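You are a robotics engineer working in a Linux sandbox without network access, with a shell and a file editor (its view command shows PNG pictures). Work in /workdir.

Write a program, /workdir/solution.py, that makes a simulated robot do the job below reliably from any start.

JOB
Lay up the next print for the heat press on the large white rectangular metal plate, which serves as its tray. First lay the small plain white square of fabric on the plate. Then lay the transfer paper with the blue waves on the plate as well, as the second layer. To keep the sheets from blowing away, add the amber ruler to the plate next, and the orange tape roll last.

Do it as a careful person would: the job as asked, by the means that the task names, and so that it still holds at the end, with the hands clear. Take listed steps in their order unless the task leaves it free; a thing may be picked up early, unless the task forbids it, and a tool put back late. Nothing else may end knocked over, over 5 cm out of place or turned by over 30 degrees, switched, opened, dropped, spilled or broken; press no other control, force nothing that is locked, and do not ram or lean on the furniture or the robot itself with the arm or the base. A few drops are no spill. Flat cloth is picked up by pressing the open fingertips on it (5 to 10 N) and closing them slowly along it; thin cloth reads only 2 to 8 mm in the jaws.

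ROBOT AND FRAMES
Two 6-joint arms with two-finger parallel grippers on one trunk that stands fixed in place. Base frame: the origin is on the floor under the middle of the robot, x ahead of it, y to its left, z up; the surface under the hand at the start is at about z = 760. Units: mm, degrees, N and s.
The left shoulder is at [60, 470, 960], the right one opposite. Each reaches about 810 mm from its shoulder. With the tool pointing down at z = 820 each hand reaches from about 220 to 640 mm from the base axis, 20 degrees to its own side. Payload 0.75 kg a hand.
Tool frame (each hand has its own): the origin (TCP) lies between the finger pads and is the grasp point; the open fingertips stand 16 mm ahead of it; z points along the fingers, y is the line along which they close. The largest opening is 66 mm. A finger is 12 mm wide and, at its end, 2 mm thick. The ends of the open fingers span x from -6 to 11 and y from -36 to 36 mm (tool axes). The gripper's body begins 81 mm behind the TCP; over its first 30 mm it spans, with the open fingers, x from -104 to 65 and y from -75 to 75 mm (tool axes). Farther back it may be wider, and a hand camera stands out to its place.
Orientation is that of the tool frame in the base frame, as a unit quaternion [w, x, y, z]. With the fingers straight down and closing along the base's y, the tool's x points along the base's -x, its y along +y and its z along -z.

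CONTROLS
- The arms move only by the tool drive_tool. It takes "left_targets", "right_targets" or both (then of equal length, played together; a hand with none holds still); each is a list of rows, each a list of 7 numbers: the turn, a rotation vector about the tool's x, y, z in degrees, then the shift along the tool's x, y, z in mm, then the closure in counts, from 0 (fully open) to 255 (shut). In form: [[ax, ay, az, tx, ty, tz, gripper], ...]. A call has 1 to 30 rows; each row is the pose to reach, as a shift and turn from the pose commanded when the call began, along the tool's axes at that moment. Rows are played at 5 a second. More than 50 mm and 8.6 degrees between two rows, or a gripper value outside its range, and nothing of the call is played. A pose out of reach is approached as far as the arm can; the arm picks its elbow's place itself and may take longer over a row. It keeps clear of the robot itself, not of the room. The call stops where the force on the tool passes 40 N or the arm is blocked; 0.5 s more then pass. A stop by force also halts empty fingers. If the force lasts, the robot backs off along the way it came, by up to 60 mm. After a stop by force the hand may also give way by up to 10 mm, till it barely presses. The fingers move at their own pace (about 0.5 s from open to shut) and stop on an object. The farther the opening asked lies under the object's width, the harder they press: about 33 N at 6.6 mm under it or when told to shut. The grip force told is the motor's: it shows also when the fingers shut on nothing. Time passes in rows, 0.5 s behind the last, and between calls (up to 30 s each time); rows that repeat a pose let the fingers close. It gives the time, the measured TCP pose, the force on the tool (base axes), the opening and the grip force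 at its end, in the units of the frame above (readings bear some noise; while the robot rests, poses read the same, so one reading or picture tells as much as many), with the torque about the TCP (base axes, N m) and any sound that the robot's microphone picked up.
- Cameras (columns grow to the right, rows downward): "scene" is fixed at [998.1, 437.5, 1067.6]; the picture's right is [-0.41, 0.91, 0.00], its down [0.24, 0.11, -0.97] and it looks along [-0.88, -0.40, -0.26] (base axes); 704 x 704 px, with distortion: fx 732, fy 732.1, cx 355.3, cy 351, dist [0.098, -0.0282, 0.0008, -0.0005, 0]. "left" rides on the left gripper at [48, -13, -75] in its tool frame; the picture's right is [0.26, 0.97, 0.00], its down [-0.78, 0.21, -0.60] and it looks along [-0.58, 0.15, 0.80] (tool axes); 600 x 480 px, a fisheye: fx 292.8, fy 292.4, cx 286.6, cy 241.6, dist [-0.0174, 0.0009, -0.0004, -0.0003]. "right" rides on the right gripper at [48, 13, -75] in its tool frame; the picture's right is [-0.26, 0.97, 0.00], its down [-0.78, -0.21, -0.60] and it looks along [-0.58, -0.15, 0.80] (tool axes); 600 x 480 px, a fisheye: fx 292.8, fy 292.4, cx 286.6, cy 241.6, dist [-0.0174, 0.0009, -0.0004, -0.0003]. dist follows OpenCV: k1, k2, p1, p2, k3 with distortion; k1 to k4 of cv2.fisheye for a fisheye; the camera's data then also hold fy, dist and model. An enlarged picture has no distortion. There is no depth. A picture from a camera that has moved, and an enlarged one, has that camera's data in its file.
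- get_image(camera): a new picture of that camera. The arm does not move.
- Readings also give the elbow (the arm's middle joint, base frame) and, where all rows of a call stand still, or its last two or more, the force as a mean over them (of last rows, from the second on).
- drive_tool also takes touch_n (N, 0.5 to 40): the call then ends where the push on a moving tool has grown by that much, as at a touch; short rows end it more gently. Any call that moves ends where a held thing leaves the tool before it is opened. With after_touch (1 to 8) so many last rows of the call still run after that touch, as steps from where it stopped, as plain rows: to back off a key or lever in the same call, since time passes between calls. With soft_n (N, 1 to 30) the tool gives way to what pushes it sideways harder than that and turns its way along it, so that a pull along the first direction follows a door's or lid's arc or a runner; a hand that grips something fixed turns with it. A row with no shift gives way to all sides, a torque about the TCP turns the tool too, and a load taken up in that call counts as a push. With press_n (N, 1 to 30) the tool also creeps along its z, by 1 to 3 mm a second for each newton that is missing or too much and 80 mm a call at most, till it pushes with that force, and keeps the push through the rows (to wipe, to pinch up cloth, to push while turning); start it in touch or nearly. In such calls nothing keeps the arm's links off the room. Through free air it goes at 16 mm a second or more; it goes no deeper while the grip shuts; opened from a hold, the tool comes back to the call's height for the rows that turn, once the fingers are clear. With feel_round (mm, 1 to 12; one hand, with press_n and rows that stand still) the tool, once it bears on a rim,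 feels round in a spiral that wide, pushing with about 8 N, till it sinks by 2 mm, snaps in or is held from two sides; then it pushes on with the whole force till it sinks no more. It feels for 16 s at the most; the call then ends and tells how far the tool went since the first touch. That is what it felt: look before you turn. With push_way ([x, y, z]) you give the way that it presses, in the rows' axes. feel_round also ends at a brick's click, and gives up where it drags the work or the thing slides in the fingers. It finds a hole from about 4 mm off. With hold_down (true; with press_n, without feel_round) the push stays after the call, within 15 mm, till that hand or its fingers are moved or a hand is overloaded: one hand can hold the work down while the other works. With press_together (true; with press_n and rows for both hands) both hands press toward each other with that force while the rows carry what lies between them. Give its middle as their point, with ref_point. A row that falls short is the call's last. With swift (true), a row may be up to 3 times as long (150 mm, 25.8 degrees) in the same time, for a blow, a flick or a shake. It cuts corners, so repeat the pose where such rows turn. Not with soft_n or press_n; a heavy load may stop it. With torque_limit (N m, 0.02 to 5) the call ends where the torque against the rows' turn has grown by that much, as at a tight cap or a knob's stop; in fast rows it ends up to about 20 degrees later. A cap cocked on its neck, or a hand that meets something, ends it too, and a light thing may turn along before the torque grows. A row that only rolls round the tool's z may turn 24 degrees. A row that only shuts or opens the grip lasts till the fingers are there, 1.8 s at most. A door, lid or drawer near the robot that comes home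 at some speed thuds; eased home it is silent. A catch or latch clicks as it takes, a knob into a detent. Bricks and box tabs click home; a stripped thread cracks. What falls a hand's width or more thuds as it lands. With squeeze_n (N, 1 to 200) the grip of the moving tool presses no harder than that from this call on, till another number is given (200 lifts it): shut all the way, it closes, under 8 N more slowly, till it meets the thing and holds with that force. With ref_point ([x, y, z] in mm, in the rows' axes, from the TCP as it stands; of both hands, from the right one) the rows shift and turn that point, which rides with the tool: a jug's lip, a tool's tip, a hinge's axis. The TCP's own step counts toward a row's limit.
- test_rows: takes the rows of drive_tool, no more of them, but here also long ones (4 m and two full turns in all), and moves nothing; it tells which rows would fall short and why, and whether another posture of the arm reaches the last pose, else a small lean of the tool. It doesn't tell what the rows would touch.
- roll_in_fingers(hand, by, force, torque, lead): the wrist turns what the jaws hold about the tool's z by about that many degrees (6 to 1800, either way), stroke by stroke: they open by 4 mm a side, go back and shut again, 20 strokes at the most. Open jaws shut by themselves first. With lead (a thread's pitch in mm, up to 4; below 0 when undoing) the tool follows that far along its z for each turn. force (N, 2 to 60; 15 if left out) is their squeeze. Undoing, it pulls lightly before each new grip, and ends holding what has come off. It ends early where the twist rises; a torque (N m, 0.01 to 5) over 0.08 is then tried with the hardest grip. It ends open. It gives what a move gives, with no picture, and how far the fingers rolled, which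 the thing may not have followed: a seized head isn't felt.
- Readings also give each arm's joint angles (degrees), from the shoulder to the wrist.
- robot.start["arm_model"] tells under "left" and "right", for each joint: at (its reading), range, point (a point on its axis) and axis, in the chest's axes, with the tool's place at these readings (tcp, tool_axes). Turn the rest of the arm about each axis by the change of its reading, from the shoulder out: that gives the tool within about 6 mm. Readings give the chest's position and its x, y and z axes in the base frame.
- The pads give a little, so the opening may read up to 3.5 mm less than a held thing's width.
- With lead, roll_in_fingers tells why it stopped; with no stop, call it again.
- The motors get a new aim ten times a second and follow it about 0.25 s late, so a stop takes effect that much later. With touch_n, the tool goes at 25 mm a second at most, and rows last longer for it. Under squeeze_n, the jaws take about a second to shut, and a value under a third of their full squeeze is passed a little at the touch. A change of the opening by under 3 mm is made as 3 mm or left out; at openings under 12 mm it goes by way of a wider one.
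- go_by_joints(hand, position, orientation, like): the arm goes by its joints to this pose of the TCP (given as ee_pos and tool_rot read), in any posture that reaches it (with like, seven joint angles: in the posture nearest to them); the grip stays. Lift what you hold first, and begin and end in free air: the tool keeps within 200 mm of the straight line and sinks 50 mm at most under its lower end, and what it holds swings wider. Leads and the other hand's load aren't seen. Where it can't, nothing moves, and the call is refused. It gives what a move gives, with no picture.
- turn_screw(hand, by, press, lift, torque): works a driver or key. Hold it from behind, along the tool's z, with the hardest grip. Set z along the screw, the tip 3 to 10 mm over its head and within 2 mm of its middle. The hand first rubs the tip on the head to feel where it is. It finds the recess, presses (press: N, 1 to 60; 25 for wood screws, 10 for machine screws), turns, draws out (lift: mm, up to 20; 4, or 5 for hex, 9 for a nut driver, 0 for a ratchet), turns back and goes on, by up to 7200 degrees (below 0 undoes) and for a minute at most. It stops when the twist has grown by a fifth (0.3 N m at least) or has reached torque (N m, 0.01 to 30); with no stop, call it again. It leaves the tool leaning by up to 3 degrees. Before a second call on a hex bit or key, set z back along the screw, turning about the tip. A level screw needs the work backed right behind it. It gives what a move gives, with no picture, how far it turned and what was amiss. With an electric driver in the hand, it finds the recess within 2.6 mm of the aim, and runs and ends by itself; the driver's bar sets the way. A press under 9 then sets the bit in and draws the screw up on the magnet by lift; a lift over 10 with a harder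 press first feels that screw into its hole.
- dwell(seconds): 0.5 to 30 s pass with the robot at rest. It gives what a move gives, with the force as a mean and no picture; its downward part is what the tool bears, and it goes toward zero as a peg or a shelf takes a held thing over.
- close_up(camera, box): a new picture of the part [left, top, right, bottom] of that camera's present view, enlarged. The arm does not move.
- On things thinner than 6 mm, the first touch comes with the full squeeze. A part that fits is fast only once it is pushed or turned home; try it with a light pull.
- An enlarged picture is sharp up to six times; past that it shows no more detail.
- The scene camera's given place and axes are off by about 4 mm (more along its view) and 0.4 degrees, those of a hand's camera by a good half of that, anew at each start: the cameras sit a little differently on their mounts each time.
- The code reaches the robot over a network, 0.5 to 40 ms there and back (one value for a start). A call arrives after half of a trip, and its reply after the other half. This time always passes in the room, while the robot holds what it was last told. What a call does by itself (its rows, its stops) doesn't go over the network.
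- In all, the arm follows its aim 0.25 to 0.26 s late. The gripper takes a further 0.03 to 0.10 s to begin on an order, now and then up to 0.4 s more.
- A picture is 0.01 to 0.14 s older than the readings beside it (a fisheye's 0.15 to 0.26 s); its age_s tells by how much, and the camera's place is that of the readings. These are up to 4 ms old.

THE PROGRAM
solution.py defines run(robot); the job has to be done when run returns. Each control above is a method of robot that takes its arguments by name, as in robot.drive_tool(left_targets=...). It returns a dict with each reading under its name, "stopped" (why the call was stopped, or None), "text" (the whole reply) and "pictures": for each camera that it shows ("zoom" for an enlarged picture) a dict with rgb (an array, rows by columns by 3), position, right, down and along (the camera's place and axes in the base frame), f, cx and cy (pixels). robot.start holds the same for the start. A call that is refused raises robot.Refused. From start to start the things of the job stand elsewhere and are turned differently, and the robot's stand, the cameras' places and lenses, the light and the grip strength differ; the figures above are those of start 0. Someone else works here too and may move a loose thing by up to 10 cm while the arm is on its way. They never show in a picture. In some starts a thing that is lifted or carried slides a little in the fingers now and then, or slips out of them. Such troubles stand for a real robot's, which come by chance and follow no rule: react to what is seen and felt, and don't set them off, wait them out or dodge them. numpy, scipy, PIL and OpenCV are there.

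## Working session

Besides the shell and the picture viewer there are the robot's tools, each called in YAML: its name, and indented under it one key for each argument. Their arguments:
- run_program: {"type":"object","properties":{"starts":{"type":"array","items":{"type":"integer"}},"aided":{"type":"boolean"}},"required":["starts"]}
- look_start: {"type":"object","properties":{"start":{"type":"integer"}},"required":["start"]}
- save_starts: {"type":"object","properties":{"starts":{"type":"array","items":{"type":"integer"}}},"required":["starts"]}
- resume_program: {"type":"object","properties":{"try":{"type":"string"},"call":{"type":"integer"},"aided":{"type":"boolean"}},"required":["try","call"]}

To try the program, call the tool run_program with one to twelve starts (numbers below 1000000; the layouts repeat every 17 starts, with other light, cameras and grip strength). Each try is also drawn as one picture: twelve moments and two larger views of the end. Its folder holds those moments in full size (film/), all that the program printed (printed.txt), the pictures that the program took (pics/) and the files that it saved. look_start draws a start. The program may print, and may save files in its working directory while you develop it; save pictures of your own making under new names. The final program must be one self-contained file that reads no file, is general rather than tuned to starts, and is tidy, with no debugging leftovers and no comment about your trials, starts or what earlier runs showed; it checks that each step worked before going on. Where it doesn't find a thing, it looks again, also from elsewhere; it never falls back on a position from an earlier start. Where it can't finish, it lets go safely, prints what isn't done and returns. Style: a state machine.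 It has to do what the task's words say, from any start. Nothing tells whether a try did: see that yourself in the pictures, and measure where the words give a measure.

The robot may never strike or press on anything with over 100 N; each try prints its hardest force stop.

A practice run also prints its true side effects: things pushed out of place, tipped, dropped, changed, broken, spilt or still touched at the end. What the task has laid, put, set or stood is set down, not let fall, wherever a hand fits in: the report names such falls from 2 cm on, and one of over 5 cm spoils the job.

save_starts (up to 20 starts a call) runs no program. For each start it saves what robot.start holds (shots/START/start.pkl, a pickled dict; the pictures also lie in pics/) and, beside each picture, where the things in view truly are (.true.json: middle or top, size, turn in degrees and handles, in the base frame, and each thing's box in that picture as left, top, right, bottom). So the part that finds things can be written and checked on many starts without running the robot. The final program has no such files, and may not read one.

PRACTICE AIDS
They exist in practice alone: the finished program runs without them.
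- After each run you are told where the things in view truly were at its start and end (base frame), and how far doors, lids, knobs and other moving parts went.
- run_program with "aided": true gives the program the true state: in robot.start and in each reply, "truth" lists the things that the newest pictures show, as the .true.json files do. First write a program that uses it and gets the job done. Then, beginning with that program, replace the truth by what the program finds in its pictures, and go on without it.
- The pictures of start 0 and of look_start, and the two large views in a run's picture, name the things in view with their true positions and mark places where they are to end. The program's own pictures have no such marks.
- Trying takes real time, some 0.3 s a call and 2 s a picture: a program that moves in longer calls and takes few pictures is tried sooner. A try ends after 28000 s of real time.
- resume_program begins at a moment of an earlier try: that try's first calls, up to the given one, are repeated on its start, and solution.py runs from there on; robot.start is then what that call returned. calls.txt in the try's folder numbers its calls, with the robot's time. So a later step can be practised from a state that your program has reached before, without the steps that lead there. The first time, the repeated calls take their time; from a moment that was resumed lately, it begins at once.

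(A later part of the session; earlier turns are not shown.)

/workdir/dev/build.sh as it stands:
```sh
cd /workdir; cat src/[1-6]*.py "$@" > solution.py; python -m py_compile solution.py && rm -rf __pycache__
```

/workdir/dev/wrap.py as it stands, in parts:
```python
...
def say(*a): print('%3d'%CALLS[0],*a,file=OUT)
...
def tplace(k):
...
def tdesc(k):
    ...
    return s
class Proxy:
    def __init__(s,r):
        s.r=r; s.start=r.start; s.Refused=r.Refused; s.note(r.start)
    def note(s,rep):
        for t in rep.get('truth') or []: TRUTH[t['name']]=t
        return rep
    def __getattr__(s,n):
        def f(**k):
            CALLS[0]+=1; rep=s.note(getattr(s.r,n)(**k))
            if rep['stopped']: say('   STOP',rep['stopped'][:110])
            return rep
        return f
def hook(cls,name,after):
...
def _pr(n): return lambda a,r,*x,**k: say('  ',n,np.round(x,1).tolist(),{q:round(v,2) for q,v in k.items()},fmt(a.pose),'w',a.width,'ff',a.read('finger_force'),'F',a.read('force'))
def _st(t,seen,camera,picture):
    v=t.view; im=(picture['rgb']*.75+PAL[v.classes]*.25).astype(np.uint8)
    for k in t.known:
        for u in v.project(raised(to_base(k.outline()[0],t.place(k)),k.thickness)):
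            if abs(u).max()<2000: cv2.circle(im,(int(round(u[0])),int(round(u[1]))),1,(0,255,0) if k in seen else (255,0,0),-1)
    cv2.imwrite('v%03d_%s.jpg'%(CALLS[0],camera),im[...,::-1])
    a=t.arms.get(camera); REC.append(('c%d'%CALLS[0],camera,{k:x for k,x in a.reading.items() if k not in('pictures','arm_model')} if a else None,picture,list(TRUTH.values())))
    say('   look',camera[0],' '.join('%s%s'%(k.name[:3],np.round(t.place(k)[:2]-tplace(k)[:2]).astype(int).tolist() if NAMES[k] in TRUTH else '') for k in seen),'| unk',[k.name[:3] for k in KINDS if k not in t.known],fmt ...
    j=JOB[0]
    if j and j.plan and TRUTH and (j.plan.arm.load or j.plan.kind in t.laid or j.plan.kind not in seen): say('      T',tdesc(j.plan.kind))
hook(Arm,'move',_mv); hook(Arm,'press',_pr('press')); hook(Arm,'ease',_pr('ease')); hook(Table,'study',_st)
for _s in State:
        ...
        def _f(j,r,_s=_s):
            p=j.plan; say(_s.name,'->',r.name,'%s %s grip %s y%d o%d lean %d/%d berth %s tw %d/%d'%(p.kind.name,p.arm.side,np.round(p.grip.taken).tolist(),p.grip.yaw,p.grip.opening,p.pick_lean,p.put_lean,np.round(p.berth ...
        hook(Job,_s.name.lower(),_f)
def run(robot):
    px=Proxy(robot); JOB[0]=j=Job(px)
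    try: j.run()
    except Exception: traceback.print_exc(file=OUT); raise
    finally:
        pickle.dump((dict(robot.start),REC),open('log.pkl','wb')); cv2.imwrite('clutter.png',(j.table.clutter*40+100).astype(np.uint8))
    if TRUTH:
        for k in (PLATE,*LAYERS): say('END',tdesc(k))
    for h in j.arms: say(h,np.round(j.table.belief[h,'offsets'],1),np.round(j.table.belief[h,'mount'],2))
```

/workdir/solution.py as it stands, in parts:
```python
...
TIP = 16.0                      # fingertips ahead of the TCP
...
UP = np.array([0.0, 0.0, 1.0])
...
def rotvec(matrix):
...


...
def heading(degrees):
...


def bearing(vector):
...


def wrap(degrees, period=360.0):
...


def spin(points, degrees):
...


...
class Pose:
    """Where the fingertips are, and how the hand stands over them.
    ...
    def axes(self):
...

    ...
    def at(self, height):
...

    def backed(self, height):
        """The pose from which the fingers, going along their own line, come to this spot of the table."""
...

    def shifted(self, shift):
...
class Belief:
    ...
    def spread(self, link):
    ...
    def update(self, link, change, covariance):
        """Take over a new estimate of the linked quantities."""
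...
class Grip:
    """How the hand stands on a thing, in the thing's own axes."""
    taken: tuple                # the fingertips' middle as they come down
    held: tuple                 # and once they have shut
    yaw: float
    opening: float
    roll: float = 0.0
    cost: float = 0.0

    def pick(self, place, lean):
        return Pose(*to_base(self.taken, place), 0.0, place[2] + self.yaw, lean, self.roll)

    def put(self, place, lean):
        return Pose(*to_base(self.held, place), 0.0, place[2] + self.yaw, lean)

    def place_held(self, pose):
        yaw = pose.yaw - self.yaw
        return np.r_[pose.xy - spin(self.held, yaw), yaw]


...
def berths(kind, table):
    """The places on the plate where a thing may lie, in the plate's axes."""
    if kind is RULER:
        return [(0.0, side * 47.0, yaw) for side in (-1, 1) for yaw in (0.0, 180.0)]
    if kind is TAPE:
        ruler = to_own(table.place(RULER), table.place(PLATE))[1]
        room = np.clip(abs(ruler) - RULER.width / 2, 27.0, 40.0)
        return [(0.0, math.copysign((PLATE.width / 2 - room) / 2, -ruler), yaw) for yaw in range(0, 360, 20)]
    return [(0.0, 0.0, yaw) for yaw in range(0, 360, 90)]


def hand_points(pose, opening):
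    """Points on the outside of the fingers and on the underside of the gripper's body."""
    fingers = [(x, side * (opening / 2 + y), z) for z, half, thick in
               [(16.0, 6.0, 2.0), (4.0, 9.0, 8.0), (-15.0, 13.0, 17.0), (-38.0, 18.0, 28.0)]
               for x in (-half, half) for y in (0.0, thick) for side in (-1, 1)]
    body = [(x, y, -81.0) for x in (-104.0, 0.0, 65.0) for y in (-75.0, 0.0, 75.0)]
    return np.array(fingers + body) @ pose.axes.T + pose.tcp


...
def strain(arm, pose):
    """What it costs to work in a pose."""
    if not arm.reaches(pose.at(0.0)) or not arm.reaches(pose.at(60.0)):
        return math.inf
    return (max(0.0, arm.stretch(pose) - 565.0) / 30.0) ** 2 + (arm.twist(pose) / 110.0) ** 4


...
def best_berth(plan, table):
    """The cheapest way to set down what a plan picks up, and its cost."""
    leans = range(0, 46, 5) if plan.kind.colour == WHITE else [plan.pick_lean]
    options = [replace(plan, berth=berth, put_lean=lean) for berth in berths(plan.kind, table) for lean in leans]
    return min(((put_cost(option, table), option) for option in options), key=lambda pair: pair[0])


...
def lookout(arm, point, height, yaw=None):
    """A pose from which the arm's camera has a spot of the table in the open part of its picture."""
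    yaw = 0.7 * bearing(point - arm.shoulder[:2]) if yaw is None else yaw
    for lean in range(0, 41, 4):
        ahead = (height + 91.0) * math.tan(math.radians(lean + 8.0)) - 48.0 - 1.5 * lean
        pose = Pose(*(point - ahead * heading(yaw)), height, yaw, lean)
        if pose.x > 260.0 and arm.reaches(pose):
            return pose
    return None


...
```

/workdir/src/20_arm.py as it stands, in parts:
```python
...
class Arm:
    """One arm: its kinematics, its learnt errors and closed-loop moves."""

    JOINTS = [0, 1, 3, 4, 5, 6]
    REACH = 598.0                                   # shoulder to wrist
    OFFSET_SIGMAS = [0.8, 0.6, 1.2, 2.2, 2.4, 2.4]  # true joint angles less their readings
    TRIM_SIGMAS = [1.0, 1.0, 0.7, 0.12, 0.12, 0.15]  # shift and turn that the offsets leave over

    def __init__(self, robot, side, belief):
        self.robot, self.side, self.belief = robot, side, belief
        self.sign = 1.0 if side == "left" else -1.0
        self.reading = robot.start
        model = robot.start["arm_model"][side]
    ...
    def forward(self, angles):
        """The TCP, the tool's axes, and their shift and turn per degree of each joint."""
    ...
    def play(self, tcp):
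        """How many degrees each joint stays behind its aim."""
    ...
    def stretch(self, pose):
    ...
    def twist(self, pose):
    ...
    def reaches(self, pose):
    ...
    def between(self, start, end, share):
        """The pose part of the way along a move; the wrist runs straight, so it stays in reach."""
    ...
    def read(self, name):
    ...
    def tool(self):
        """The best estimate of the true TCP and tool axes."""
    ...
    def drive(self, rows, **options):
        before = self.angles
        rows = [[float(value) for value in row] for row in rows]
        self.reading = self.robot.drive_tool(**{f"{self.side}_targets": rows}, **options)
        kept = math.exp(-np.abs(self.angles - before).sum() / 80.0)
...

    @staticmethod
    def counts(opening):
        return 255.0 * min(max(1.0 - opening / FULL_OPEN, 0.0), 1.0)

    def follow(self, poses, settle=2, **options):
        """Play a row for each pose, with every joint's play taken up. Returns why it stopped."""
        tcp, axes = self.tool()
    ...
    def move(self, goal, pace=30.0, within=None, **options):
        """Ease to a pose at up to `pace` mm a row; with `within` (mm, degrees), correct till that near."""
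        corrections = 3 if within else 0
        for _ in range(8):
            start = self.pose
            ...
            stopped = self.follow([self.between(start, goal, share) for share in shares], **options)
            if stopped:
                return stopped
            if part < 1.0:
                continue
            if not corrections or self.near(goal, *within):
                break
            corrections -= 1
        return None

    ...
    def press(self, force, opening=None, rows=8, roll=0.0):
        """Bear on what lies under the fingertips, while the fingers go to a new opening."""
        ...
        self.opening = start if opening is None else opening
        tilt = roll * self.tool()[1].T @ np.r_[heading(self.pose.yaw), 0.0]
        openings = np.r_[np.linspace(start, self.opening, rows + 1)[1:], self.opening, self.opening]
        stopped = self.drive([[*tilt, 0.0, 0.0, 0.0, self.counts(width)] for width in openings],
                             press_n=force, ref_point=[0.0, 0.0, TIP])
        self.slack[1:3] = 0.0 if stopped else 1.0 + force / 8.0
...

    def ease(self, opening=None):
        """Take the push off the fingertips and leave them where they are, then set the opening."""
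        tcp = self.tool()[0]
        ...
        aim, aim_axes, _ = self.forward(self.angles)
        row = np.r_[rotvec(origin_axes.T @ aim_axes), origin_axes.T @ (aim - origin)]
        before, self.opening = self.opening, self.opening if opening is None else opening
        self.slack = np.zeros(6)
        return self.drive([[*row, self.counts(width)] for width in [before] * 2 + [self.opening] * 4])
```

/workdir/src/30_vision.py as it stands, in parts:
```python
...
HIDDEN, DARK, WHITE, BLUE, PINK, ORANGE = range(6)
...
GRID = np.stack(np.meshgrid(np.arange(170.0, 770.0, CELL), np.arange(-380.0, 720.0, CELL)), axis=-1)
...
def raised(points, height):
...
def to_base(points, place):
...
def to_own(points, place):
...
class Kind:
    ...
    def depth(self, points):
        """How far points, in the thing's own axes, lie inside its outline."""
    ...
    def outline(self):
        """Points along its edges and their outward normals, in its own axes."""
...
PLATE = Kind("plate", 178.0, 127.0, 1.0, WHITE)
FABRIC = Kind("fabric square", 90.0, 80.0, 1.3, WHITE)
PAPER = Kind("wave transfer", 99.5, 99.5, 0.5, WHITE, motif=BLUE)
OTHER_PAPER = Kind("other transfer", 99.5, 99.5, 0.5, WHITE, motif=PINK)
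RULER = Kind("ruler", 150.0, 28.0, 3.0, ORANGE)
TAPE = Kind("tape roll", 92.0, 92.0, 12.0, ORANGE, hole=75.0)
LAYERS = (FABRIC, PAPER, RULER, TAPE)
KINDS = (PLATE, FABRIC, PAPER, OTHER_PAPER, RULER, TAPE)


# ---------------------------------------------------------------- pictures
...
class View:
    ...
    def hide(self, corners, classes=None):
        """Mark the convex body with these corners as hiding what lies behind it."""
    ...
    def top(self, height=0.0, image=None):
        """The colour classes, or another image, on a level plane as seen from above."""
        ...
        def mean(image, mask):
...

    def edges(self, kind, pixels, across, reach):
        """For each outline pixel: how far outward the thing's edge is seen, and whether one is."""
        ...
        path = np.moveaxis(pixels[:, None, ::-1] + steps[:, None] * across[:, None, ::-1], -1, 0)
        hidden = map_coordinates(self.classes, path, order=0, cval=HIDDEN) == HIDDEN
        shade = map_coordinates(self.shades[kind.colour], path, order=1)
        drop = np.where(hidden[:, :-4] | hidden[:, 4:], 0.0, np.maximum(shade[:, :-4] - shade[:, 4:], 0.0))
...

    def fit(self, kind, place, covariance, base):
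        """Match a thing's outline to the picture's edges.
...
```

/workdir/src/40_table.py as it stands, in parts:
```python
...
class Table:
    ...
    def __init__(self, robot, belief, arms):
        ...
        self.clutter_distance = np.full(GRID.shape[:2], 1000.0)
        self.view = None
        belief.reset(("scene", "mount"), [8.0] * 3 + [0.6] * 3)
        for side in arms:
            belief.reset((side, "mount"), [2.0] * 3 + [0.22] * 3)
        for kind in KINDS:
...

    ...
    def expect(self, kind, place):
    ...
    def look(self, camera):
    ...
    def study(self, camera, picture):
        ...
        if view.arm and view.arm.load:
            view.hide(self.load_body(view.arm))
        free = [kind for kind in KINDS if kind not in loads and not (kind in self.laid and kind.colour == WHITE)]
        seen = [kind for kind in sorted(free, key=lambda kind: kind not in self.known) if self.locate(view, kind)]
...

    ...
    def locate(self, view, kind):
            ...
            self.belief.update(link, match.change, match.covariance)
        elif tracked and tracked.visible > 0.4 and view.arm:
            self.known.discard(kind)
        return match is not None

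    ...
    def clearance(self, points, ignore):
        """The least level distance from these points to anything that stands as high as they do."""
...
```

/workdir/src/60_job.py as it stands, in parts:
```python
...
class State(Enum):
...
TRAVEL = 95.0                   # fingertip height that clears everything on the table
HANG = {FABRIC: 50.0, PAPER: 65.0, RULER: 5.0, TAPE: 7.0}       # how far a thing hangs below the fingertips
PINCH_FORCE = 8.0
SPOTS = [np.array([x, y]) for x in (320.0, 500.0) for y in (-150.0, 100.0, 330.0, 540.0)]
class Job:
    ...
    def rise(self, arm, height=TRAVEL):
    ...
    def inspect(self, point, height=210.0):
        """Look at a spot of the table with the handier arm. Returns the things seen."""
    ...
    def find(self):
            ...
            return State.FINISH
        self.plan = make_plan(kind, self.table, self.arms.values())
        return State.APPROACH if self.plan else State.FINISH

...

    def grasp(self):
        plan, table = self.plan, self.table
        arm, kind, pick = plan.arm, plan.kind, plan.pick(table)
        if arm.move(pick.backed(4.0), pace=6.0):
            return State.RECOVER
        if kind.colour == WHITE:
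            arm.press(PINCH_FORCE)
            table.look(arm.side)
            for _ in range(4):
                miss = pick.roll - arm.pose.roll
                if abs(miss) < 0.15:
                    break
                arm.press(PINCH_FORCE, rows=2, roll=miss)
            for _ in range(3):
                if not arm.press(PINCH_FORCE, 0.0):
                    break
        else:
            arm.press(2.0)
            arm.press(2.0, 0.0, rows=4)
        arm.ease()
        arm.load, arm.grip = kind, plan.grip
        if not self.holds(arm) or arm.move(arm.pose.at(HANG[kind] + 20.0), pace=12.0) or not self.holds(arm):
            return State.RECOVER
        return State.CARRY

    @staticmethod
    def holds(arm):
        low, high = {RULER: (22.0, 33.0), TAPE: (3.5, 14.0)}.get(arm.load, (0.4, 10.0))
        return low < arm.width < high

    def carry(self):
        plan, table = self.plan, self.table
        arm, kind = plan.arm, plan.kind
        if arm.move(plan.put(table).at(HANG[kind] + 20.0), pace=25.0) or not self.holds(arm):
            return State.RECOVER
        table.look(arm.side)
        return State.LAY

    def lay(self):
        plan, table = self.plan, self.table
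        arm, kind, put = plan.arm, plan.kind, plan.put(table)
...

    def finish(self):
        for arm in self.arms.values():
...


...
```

```bash
cd /workdir && python - <<'E'
import re
def sub(f,a,b):
    s=open(f).read(); assert s.count(a)==1,(f,a,s.count(a)); open(f,'w').write(s.replace(a,b))
f='src/20_arm.py'
sub(f,"REACH = 598.0 ","REACH = 590.0 ")
sub(f,'''        corrections = 3 if within else 0
        for _ in range(8):''','''        corrections, retries = 3 if within else 0, 4
        for _ in range(12):''')
sub(f,'''            if stopped:
                return stopped
            if part < 1.0:
                continue
''','''            if stopped:
                # Near full stretch the joints' friction alone can read as the force that stops a call.
                retries -= 1
                if retries < 0 or "force" not in stopped or self.stretch(self.pose) < 550.0:
                    return stopped
            if stopped or part < 1.0:
                continue
''')
sub(f,'''        tilt = roll * self.tool()[1].T @ np.r_[heading(self.pose.yaw), 0.0]
''','''        axes = self.tool()[1]
        tilt = roll * axes.T @ np.r_[heading(self.pose.yaw), 0.0]
''')
sub(f,"press_n=force, ref_point=[0.0, 0.0, TIP])","press_n=force, push_way=(-axes[2]).tolist(), ref_point=[0.0, 0.0, TIP])")
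sub(f,'''    def ease(self, opening=None):''','''    def note_touch(self, height):
        """Learn from the fingertips resting on something of this height."""
        lever = np.r_[UP, np.radians(np.cross(TIP * self.tool()[1][:, 2], UP))][None]
        link = self.belief.link({(self.side, "offsets"): lever @ self.forward(self.true_angles)[2],
                                 (self.side, "trim"): lever})
        noise = 0.5 ** 2
        after = 1.0 / (1.0 / self.belief.spread(link) + 1.0 / noise)
        self.belief.update(link, after[0] / noise * (height - self.pose.height), after)

    def set_fingers(self, opening):
        self.opening = opening
        return self.drive([[0.0] * 6 + [self.counts(opening)]] * 4)

    def ease(self):''')
sub(f,'''and leave them where they are, then set the opening."""''','''and leave them where they are."""''')
sub(f,'''        row = np.r_[rotvec(origin_axes.T @ aim_axes), origin_axes.T @ (aim - origin)]
        before, self.opening = self.opening, self.opening if opening is None else opening
        self.slack = np.zeros(6)
        return self.drive([[*row, self.counts(width)] for width in [before] * 2 + [self.opening] * 4])''','''        row = np.r_[rotvec(origin_axes.T @ aim_axes), origin_axes.T @ (aim - origin), self.counts(self.opening)]
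        self.slack = np.zeros(6)
        return self.drive([row] * 3)''')

f='src/30_vision.py'
sub(f,'''        hidden = map_coordinates(self.classes, path, order=0, cval=HIDDEN) == HIDDEN
''','''        classes = map_coordinates(self.classes, path, order=0, cval=HIDDEN)
        hidden = (classes == HIDDEN) | ((classes == ORANGE) & (kind.colour == WHITE))
''')
sub(f,'''    def edges(self, kind, pixels, across, reach):''','''    def bare(self, kind, place):
        """The share of a thing's footprint in which only the table is seen."""
        inside = kind.depth(to_own(GRID, place)) > min(8.0, kind.width / 4) * (not kind.hole)
        return (self.top(kind.thickness / 2)[inside] == DARK).mean()

    def edges(self, kind, pixels, across, reach):''')

f='src/40_table.py'
sub(f,'''            view.hide(self.load_body(view.arm))
''','''            self.measure_load(view)
            view.hide(self.load_body(view.arm))
''')
sub(f,'''    @staticmethod
    def load_body(arm):
        pose, kind = arm.pose, arm.load
        if kind.colour == WHITE:
            return kind.body(arm.grip.place_held(pose), 4.0, max(pose.height - 50.0, 0.0), pose.height)
''','''    def measure_load(self, view):
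        """See how a stiff thing really sits in the fingers."""
        arm = view.arm
        if arm.load.colour == ORANGE:
            pose = arm.pose
            place = arm.grip.place_held(pose)
            free = np.diag(np.r_[[0.3] * 3, [0.1] * 3, self.LOOSE / 2] ** 2)
            match = view.fit(arm.load, place, free, pose.height)
            if match.quality > 0.7 and match.support > 0.3:
                arm.grip = arm.grip.holding(place + match.change[6:], pose)

    @staticmethod
    def load_body(arm):
        pose, kind = arm.pose, arm.load
        if kind is FABRIC:
            curtain = replace(kind, length=kind.length, width=30.0)
            return curtain.body(np.r_[pose.xy, pose.yaw], 4.0, max(pose.height - HANG[kind], 0.0), pose.height)
        if kind is PAPER:
            return kind.body(arm.grip.place_held(pose), 12.0, max(pose.height - HANG[kind], 0.0), pose.height)
''')
sub(f,'''        elif tracked and tracked.visible > 0.4 and view.arm:
''','''        elif tracked and tracked.visible > 0.4 and view.arm and (kind is not PLATE or view.bare(kind, self.place(kind)) > 0.03):
''')
f='src/30_vision.py'
sub(f,'''KINDS = (PLATE, FABRIC, PAPER, OTHER_PAPER, RULER, TAPE)
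''','''KINDS = (PLATE, FABRIC, PAPER, OTHER_PAPER, RULER, TAPE)
HANG = {FABRIC: 60.0, PAPER: 50.0, RULER: 0.0, TAPE: 0.0}       # how far a held thing hangs below the fingertips
''')
E
cat > src/50_plan.py <<'E'


# ---------------------------------------------------------------- planning

@dataclass(frozen=True)
class Grip:
    """How the hand stands on a thing, in the thing's own axes."""
    taken: tuple                # the fingertips' middle as they come down
    held: tuple                 # and as they let go
    yaw: float
    opening: float
    roll: float = 0.0
    cost: float = 0.0

    def pick(self, place, lean):
        return Pose(*to_base(self.taken, place), 0.0, place[2] + self.yaw, lean, self.roll)

    def put(self, place, lean):
        return Pose(*to_base(self.held, place), 0.0, place[2] + self.yaw, lean)

    def place_held(self, pose):
        yaw = pose.yaw - self.yaw
        return np.r_[pose.xy - spin(self.held, yaw), yaw]

    def holding(self, place, pose):
        return replace(self, held=tuple(to_own(pose.xy, place)), yaw=pose.yaw - place[2])


def grips(kind):
    sides = [(side, way) for side in range(0, 360, 20 if kind is TAPE else 90) for way in (-1, 1)]
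    if kind is FABRIC:
        # Both fingers stand on it near an edge, so that it hangs as one flap.
        spots = {side: tuple(heading(side) * (np.array([kind.length, kind.width]) / 2 - 22.0)) for side, _ in sides}
        return [Grip(spots[side], spots[side], side - 90.0 * way, 28.0) for side, way in sides]
    if kind is PAPER:
        # One finger stands 30 mm inside an edge; the other, a little lower, on the table beside it.
        return [Grip(tuple(42.0 * heading(side)), tuple(35.0 * heading(side)), side - 90.0 * way, 44.0, -0.6 * way)
                for side, way in sides]
    if kind is RULER:
        return [Grip((along, 0.0), (along, 0.0), yaw, opening, cost=(along / 25.0) ** 2 + (48.0 - opening) / 10.0)
                for along in (0.0, -20.0, 20.0, -40.0, 40.0) for yaw in (0.0, 180.0) for opening in (48.0, 39.0)]
    wall = (kind.length + kind.hole) / 4
    return [Grip(tuple(wall * heading(side)), tuple(wall * heading(side)), side - 90.0 * way, 32.0)
            for side, way in sides]


RULER_LANE = 47.5               # from the plate's middle line; the tape roll just fits beside it


def berths(kind, table):
    """The places on the plate where a thing may lie, in the plate's axes."""
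    if kind is RULER:
        return [(0.0, side * RULER_LANE, yaw) for side in (-1, 1) for yaw in (0.0, 180.0)]
    if kind is TAPE:
        ruler = to_own(table.place(RULER), table.place(PLATE))[1]
        aside = np.clip(TAPE.width / 2 + RULER.width / 2 + 4.0 - abs(ruler), 14.0, 21.0)
        return [(0.0, math.copysign(aside, -ruler), yaw) for yaw in range(0, 360, 20)]
    return [(0.0, 0.0, yaw) for yaw in range(0, 360, 90)]


def hand_points(pose, opening):
    """Points on the outside of the fingers and on the underside of the gripper's body."""
    fingers = [(x, side * (opening / 2 + y), z) for z, half, thick in
               [(16.0, 6.0, 2.0), (4.0, 9.0, 8.0), (-15.0, 13.0, 17.0), (-38.0, 18.0, 28.0)]
               for x in (-half, half) for y in (0.0, thick) for side in (-1, 1)]
    body = [(x, y, -81.0) for x in (-104.0, 0.0, 65.0) for y in (-75.0, 0.0, 75.0)]
    return np.array(fingers + body) @ pose.axes.T + pose.tcp


def rim_points(kind, place, height):
    return raised(to_base(kind.outline()[0][::3], place), height)


@dataclass(frozen=True)
class Plan:
    kind: Kind
    arm: Arm
    grip: Grip
    pick_lean: float
    put_lean: float
    berth: tuple = (0.0, 0.0, 0.0)
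    relay: bool = False         # the berth is a spot of the table from which the thing is easier to bring

    def pick(self, table):
        return self.grip.pick(table.place(self.kind), self.pick_lean)

    def target(self, table):
        plate = np.zeros(3) if self.relay else table.place(PLATE)
        return np.r_[to_base(self.berth[:2], plate), plate[2] + self.berth[2]]

    def put(self, table):
        return self.grip.put(self.target(table), self.put_lean)

    def hover(self, table):
        """Where laying begins. A sheet starts out over its free edge and is drawn flat from there."""
        put = self.put(table)
        if self.kind.colour != WHITE:
            return put.backed(30.0)
        inward = self.target(table)[:2] - put.xy
        draw = 65.0 if self.kind is FABRIC else 15.0
        return put.at(HANG[self.kind] + 22.0).shifted(draw * inward / np.linalg.norm(inward))


def crowding(gap, wanted):
    return 20.0 * max(0.0, 1.0 - gap / wanted) ** 2


def strain(arm, pose):
    """What it costs to work in a pose."""
    if not arm.reaches(pose):
        return math.inf
    return (max(0.0, arm.stretch(pose) - 545.0) / 15.0) ** 2 + (arm.twist(pose) / 110.0) ** 4


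def pick_cost(plan, table):
    pose = plan.pick(table)
    cost = strain(plan.arm, pose)
    if cost < math.inf:
        cost += (pose.lean / 15.0) ** 2 + plan.grip.cost
        cost += crowding(table.clearance(hand_points(pose, plan.grip.opening), [plan.kind]), 6.0)
        if plan.kind.colour == WHITE:
            cost += 0.5 * math.sin(math.radians(plan.arm.twist(pose))) ** 2
    return cost


def crease_cost(plan, table):
    """The pinch leaves a crease in the paper, which is best kept along the side away from the ruler."""
    if plan.kind is PAPER:
        along, across = spin(plan.grip.held, plan.berth[2])
        return 6.0 if abs(along) > abs(across) else table.lane_costs[-np.sign(across)]
    if plan.kind is RULER and table.crease * plan.berth[1] > 0:
        return 15.0
    return 0.0


def put_cost(plan, table):
    pose, kind = plan.put(table), plan.kind
    cost = strain(plan.arm, pose)
    if cost < math.inf:
        cost = max(cost, strain(plan.arm, plan.hover(table)))
    if cost < math.inf:
        cost += (pose.lean / 25.0) ** 2 + ((plan.put_lean - plan.pick_lean) / 20.0) ** 2
        under = [kind] if plan.relay else [kind, PLATE, FABRIC, PAPER]
        cost += crowding(table.clearance(hand_points(pose, plan.grip.opening), under), 6.0)
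        rim = rim_points(kind, plan.target(table), 0.0)
        if plan.relay:
            onward = min(max(np.linalg.norm(spot - arm.shoulder[:2]) for spot in (pose.xy, table.place(PLATE)[:2]))
                         for arm in table.arms.values())
            cost += crowding(table.clearance(rim, under), 35.0) * 5.0 + (onward / 300.0) ** 4
        else:
            cost += crowding(table.clearance(rim, under + [RULER]), 15.0) + crease_cost(plan, table)
    return cost


def best_berth(plan, table, options=None):
    """The cheapest way to set down what a plan picks up, and its cost."""
    leans = range(0, 46, 5) if plan.kind.colour == WHITE else [plan.pick_lean]
    plans = [replace(plan, berth=berth, put_lean=lean)
             for berth in options or berths(plan.kind, table) for lean in leans]
    return min(((put_cost(option, table), option) for option in plans), key=lambda pair: pair[0])


def best_plan(kind, table, options=None, relay=False):
    picks = [Plan(kind, arm, grip, lean, lean, relay=relay)
             for arm in table.arms.values() for grip in grips(kind) for lean in range(0, 41, 5)]
    lowest, best = math.inf, None
    for cost, pick in sorted(((pick_cost(pick, table), pick) for pick in picks), key=lambda pair: pair[0]):
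        if cost >= lowest:
            break
        rest, plan = best_berth(pick, table, options)
        if cost + rest < lowest:
            lowest, best = cost + rest, plan
    return lowest, best


def make_plan(kind, table):
    if kind is PAPER:
        for side in (-1, 1):
            lane = [berth for berth in berths(RULER, table) if berth[1] * side > 0]
            table.lane_costs[side] = best_plan(RULER, table, lane)[0]
        least = min(*table.lane_costs.values(), 30.0)
        table.lane_costs = {side: min(cost, 30.0) - least for side, cost in table.lane_costs.items()}
    return best_plan(kind, table)


def route(plan, table):
    """The poses by which to carry a thing to its berth: low, and round whatever stands in the way."""
    arm, kind = plan.arm, plan.kind
    start, end = arm.pose, plan.hover(table)
    high = HANG[kind] + table.CLUTTER_HEIGHT + 15.0
    routes = [(0.0, [end]), (15.0, [start.at(high), end.at(high), end])]
    middle = arm.between(start, end, 0.5)
    routes += [(1.0 + abs(shift) / 60.0, [replace(middle, yaw=yaw).shifted((shift, 0.0)), end])
               for shift in (-120.0, -60.0, 0.0, 60.0) for yaw in (start.yaw, middle.yaw, end.yaw)]

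    def cost(option):
        total, poses = option
        if not all(arm.reaches(pose) for pose in poses[:-1]) and total:
            return math.inf
        for begin, finish in zip([start] + poses, poses):
            for share in np.linspace(0.1, 1.0, 10):
                pose = arm.between(begin, finish, share)
                points = np.vstack([hand_points(pose, arm.width),
                                    rim_points(kind, arm.grip.place_held(pose), pose.height - HANG[kind] - 8.0)])
                total += crowding(table.clearance(points, [kind, PLATE, FABRIC, PAPER]), 20.0) / 2
        return total

    return min(routes, key=cost)[1]


def lookout(arm, point, height, yaw=None):
    """A pose from which the arm's camera has a spot of the table in the open part of its picture."""
    yaw = 0.7 * bearing(point - arm.shoulder[:2]) if yaw is None else yaw
    for lean in range(0, 41, 4):
        ahead = (height + 91.0) * math.tan(math.radians(lean + 8.0)) - 48.0 - 1.5 * lean
        pose = Pose(*(point - ahead * heading(yaw)), height, yaw, lean)
        if pose.x > 260.0 and arm.reaches(pose) and arm.stretch(pose) < 560.0:
            return pose
    return None
E
python - <<'E'
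def sub(f,a,b):
    s=open(f).read(); assert s.count(a)==1,(f,a,s.count(a)); open(f,'w').write(s.replace(a,b))
f='/workdir/src/40_table.py'
sub(f,"        self.view = None\n","        self.view = None\n        self.crease = 0.0                           # on which side of the plate the laid paper is creased\n        self.lane_costs = {}\n")
f='/workdir/src/60_job.py'
s=open(f).read()
s=s.replace("HANG = {FABRIC: 50.0, PAPER: 65.0, RULER: 5.0, TAPE: 7.0}       # how far a thing hangs below the fingertips\n","RELEASE = {FABRIC: 6.0, PAPER: 6.0, RULER: 6.0, TAPE: 7.0}\n")
s=s.replace("self.plan = make_plan(kind, self.table, self.arms.values())","self.cost, self.plan = make_plan(kind, self.table)")
a=s.index("    def grasp(self):"); b=s.index("    def finish(self):")
s=s[:a]+'''    def grasp(self):
        plan, table = self.plan, self.table
        arm, kind, pick = plan.arm, plan.kind, plan.pick(table)
        if arm.move(pick.backed(4.0), pace=6.0):
            return State.RECOVER
        if kind.colour == WHITE:
            arm.press(PINCH_FORCE)
            for _ in range(4):
                miss = pick.roll - arm.pose.roll
                if abs(miss) < 0.15:
                    break
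                arm.press(PINCH_FORCE, rows=2, roll=miss)
            for _ in range(3):
                if not arm.press(PINCH_FORCE, 0.0):
                    break
        else:
            arm.press(2.0)
            arm.press(2.0, 0.0, rows=4)
        if abs(arm.pose.height) < 7.0:
            arm.note_touch(0.0)
        arm.ease()
        arm.load, arm.grip = kind, plan.grip
        if not self.holds(arm) or arm.move(arm.pose.at(plan.hover(table).height), pace=12.0) or not self.holds(arm):
            return State.RECOVER
        table.look(arm.side)
        return State.CARRY

    @staticmethod
    def holds(arm):
        low, high = {RULER: (22.0, 33.0), TAPE: (3.5, 14.0)}.get(arm.load, (0.4, 10.0))
        return low < arm.width < high

    def carry(self):
        table, arm = self.table, self.plan.arm
        for _ in range(4):
            self.plan = plan = replace(self.plan, grip=arm.grip)
            aim = plan.hover(table)
            for pose in route(plan, table):
                if arm.move(pose, pace=25.0) or not self.holds(arm):
                    return State.RECOVER
            if PLATE not in table.look(arm.side):
                table.look("scene")
            self.plan = plan = replace(plan, grip=arm.grip)
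            if np.linalg.norm(plan.hover(table).xy - aim.xy) < 10.0:
                break
        return State.LAY

    def lay(self):
        plan, table = self.plan, self.table
        arm, kind, put = plan.arm, plan.kind, plan.put(table)
        if kind.colour == WHITE:
            arm.move(plan.hover(table).at(HANG[kind]), pace=12.0)
            arm.move(put.at(12.0), pace=8.0)
        else:
            arm.move(put.backed(16.0), pace=8.0, within=(1.5, 0.5))
        arm.move(put.backed(RELEASE[kind]), pace=5.0, within=(1.7, 0.8))
        if not self.holds(arm):
            return State.RECOVER
        table.look(arm.side)
        if kind is FABRIC:
            arm.press(2.0)
            arm.press(2.0, plan.grip.opening + 4.0, rows=6)
            arm.ease()
        else:
            arm.set_fingers(arm.width + (30.0 if kind is PAPER else 14.0))
        arm.load = None
        table.expect(kind, arm.grip.place_held(arm.pose))
        table.laid.append(kind)
        if kind is PAPER:
            along, across = spin(plan.grip.held, plan.berth[2])
            table.crease = np.sign(across) if abs(across) > abs(along) else 0.0
        arm.move(arm.pose.backed(35.0), pace=10.0)
        return State.CHECK

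    def check(self):
        arm = self.plan.arm
        self.rise(arm)
        self.inspect(self.table.place(PLATE)[:2], 170.0)
        return State.FIND

    def recover(self):
        arm = self.plan.arm
        arm.set_fingers(self.plan.grip.opening)
        arm.load = None
        self.rise(arm)
        self.table.known.discard(self.plan.kind)
        return State.FIND

'''+s[b:]
open(f,'w').write(s)
f='/workdir/dev/wrap.py'
sub(f,"hook(Arm,'ease',_pr('ease'));","hook(Arm,'set_fingers',_pr('fingers')); hook(Arm,'note_touch',_pr('touch'));")
sub(f,"    if j and j.plan and TRUTH and (j.plan.arm.load or j.plan.kind in t.laid or j.plan.kind not in seen): say('      T',tdesc(j.plan.kind))",
"""    if j and j.plan and TRUTH and a:
        if a.load:
            k=a.load; e=t.place(PLATE)[:2]-tplace(PLATE)[:2]; h=a.grip.place_held(a.pose)
            say('      H',tdesc(k),'| held err',np.round(h[:2]-e-tplace(k)[:2]).astype(int).tolist(),'y%.0f'%wrap(h[2]-tplace(k)[2],90),'grip',np.round(a.grip.held).tolist(),round(a.grip.yaw))
        elif j.plan.kind in t.laid: say('      T',' | '.join(short(k) for k in t.laid))
        elif j.plan.kind not in seen: say('      L',tdesc(j.plan.kind))""")
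sub(f,"class Proxy:","""def short(k):
    s=tdesc(k); return s[:4]+s[s.find('onplate')+8:]
FOL=[]
_old=Arm.follow
def _follow(a,poses,**k):
    b,sl=a.angles,a.slack.copy(); goal=[]; inv=a.inverse
    def spy(*x): r=inv(*x); goal.append(r-off); return r
    off=a.belief[a.side,'offsets'].copy(); a.inverse=spy
    r=_old(a,poses,**k); del a.inverse
    FOL.append(dict(call=CALLS[0],side=a.side,before=b,slack0=sl,goals=np.array(goal),after=a.angles,slack1=a.slack.copy(),stop=r,play=a.play(poses[-1].tcp),h=poses[-1].height,dh=a.pose.height-poses[-1].height,stretch=a.stretch(poses[-1])))
    return r
Arm.follow=_follow
class Proxy:""")
sub(f,"pickle.dump((dict(robot.start),REC),open('log.pkl','wb'));","pickle.dump((dict(robot.start),REC),open('log.pkl','wb')); pickle.dump(FOL,open('fol.pkl','wb'));")
sub(f,"berth %s tw %d/%d'%(","berth %s tw %d/%d st %d/%d cost %.1f'%(")
sub(f,"p.arm.twist(p.put(j.table)))","p.arm.twist(p.put(j.table)),p.arm.stretch(p.pick(j.table)),p.arm.stretch(p.put(j.table)),j.cost)")
sub(f,"        for k in (PLATE,*LAYERS): say('END',tdesc(k))","        say('END',tdesc(PLATE)[:22],' | '.join(short(k) for k in LAYERS))")
E
sh dev/build.sh && cat > dev/tp.py <<'E'
# offline planning on the true layouts
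import sys,pickle,glob,json,time,numpy as np
sys.path.insert(0,'.')
import solution as S
N={S.PLATE:'blank photo plate',S.FABRIC:'blank fabric patch',S.PAPER:'wave transfer',S.RULER:'amber ruler',S.TAPE:'heat tape roll'}
class R: pass
for s in map(int,sys.argv[1:]) if sys.argv[1:] else range(17):
    T={}
    for f in glob.glob(f'shots/{s}/pics/*.true.json')+glob.glob(f'shots/{s}/*.true.json'):
        d=json.load(open(f)); d=d if isinstance(d,list) else d.get('things',d)
        for t in d: T[t['name']]=t
    r=R(); r.start=pickle.load(open(f'shots/{s}/start.pkl','rb')); j=S.Job(r); tb=j.table
    for k,n in N.items():
        t=T[n]
        if 'own_corners' in t: c=np.array(t['own_corners']); p=np.r_[c.mean(0)[:2],S.bearing(c[1]-c[0]+c[2]-c[3])]
        else: p=np.r_[t['centre'][:2],t['yaw']+(90 if k is S.PLATE else 0)]
        tb.expect(k,p)
    o='%2d'%s; t0=time.time()
    for k in S.LAYERS:
        c,p=S.make_plan(k,tb)
        if not p: o+=' | none'; continue
        o+=' | %s %4.1f l%2d/%2d s%d/%d'%(p.arm.side[0],c,p.pick_lean,p.put_lean,p.arm.stretch(p.pick(tb)),p.arm.stretch(p.put(tb)))
        if p.relay: o+=' RELAY %s'%(p.berth,)
        if k is S.PAPER:
            al,ac=S.spin(p.grip.held,p.berth[2]); tb.crease=np.sign(ac) if abs(ac)>abs(al) else 0; o+=' c%2d'%tb.crease
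        if k is S.RULER: o+=' v%3d'%p.berth[1]
        tb.expect(k,p.target(tb)); tb.laid.append(k)
    print(o,'%.0fs'%(time.time()-t0))
E
python dev/tp.py
```

```text
 0 | r  7.4 l15/40 s487/565 | l  5.0 l25/15 s562/462 c 1 | l  0.2 l 0/ 0 s433/406 v-47 | l  0.0 l 0/ 0 s319/463 1s
 1 | l  7.9 l35/20 s560/406 | l  0.9 l 5/ 5 s550/443 c-1 | l  0.2 l 0/ 0 s377/527 v 47 | l  0.0 l 0/ 0 s312/470 1s
 2 | l 16.5 l40/35 s584/547 | l  6.1 l20/35 s554/561 c-1 | l  2.2 l15/15 s557/543 v 47 | l  2.4 l15/15 s464/559 2s
 3 | l  7.9 l35/20 s560/333 | l  0.8 l 5/ 5 s550/405 c-1 | l  0.1 l 0/ 0 s388/343 v 47 | l  0.0 l 0/ 0 s275/392 1s
 4 | r  0.6 l 5/10 s503/542 | r  0.3 l 0/ 5 s446/530 c 1 | l  0.5 l 0/ 0 s427/483 v-47 | l  0.0 l 0/ 0 s274/534 1s
 5 | r  6.0 l15/40 s551/555 | l  0.7 l 5/ 5 s550/448 c-1 | l  0.1 l 0/ 0 s380/516 v 47 | l  0.0 l 0/ 0 s380/470 1s
 6 | r  3.6 l15/30 s551/550 | l  0.7 l 5/ 5 s550/443 c-1 | l  0.1 l 0/ 0 s488/504 v 47 | l  0.0 l 0/ 0 s333/470 1s
 7 | l  3.7 l25/15 s550/418 | l  0.3 l 0/ 0 s550/474 c 1 | l  0.0 l 0/ 0 s377/435 v-47 | l  0.0 l 0/ 0 s204/480 1s
 8 | r  4.9 l10/35 s527/555 | l  2.0 l15/15 s547/553 c-1 | l  0.1 l 0/ 0 s507/525 v 47 | l  0.1 l 0/ 0 s397/546 1s
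 9 | r  4.3 l10/30 s528/560 | l  1.6 l15/15 s547/547 c 1 | l  0.0 l 0/ 0 s393/536 v-47 | l  0.1 l 0/ 0 s347/544 1s
10 | r  6.5 l15/40 s515/560 | l  3.3 l20/20 s554/552 c-1 | l  0.2 l 0/ 0 s444/537 v 47 | l  0.2 l 0/ 0 s467/547 1s
11 | r  3.9 l10/30 s496/556 | r  4.4 l10/30 s416/544 c 1 | l  0.1 l 0/ 0 s409/527 v-47 | l  0.1 l 0/ 0 s306/539 1s
12 | r  9.7 l15/45 s526/569 | r  5.5 l10/35 s487/548 c-1 | l  8.7 l20/20 s579/494 v 47 | l  0.4 l 5/ 5 s456/551 1s
13 | l  3.7 l25/15 s550/420 | l  0.3 l 0/ 0 s550/476 c 1 | l  0.0 l 0/ 0 s310/434 v-47 | l  0.0 l 0/ 0 s275/469 1s
14 | r  4.8 l10/35 s496/554 | r  3.1 l10/25 s417/541 c-1 | l  1.7 l10/10 s541/553 v 47 | l  2.9 l20/20 s400/555 2s
15 | r  0.3 l 0/ 5 s489/540 | r  0.3 l 0/ 5 s445/542 c 1 | l  0.0 l 0/ 0 s454/486 v-47 | l  0.0 l 0/ 0 s271/534 1s
16 | r  0.3 l 0/ 5 s529/545 | r  0.3 l 0/ 5 s427/521 c-1 | l  0.2 l 0/ 0 s471/525 v 47 | l  0.0 l 0/ 0 s374/478 1s
```

```bash
cd /workdir && sh dev/build.sh dev/wrap.py && cat > dev/s.sh <<'E'
# s.sh RUN [pattern]: compact view of all starts of a run
for d in $(ls -d runs/$1_start* | sort -V); do echo "== $d $(tail -n1 $d/printed.txt | cut -c1-100)"; grep -E "${2:-STOP|RECOVER|END|Error| L }" $d/out.txt | cut -c1-${3:-260}; done
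E
```

```text
(no output)
```

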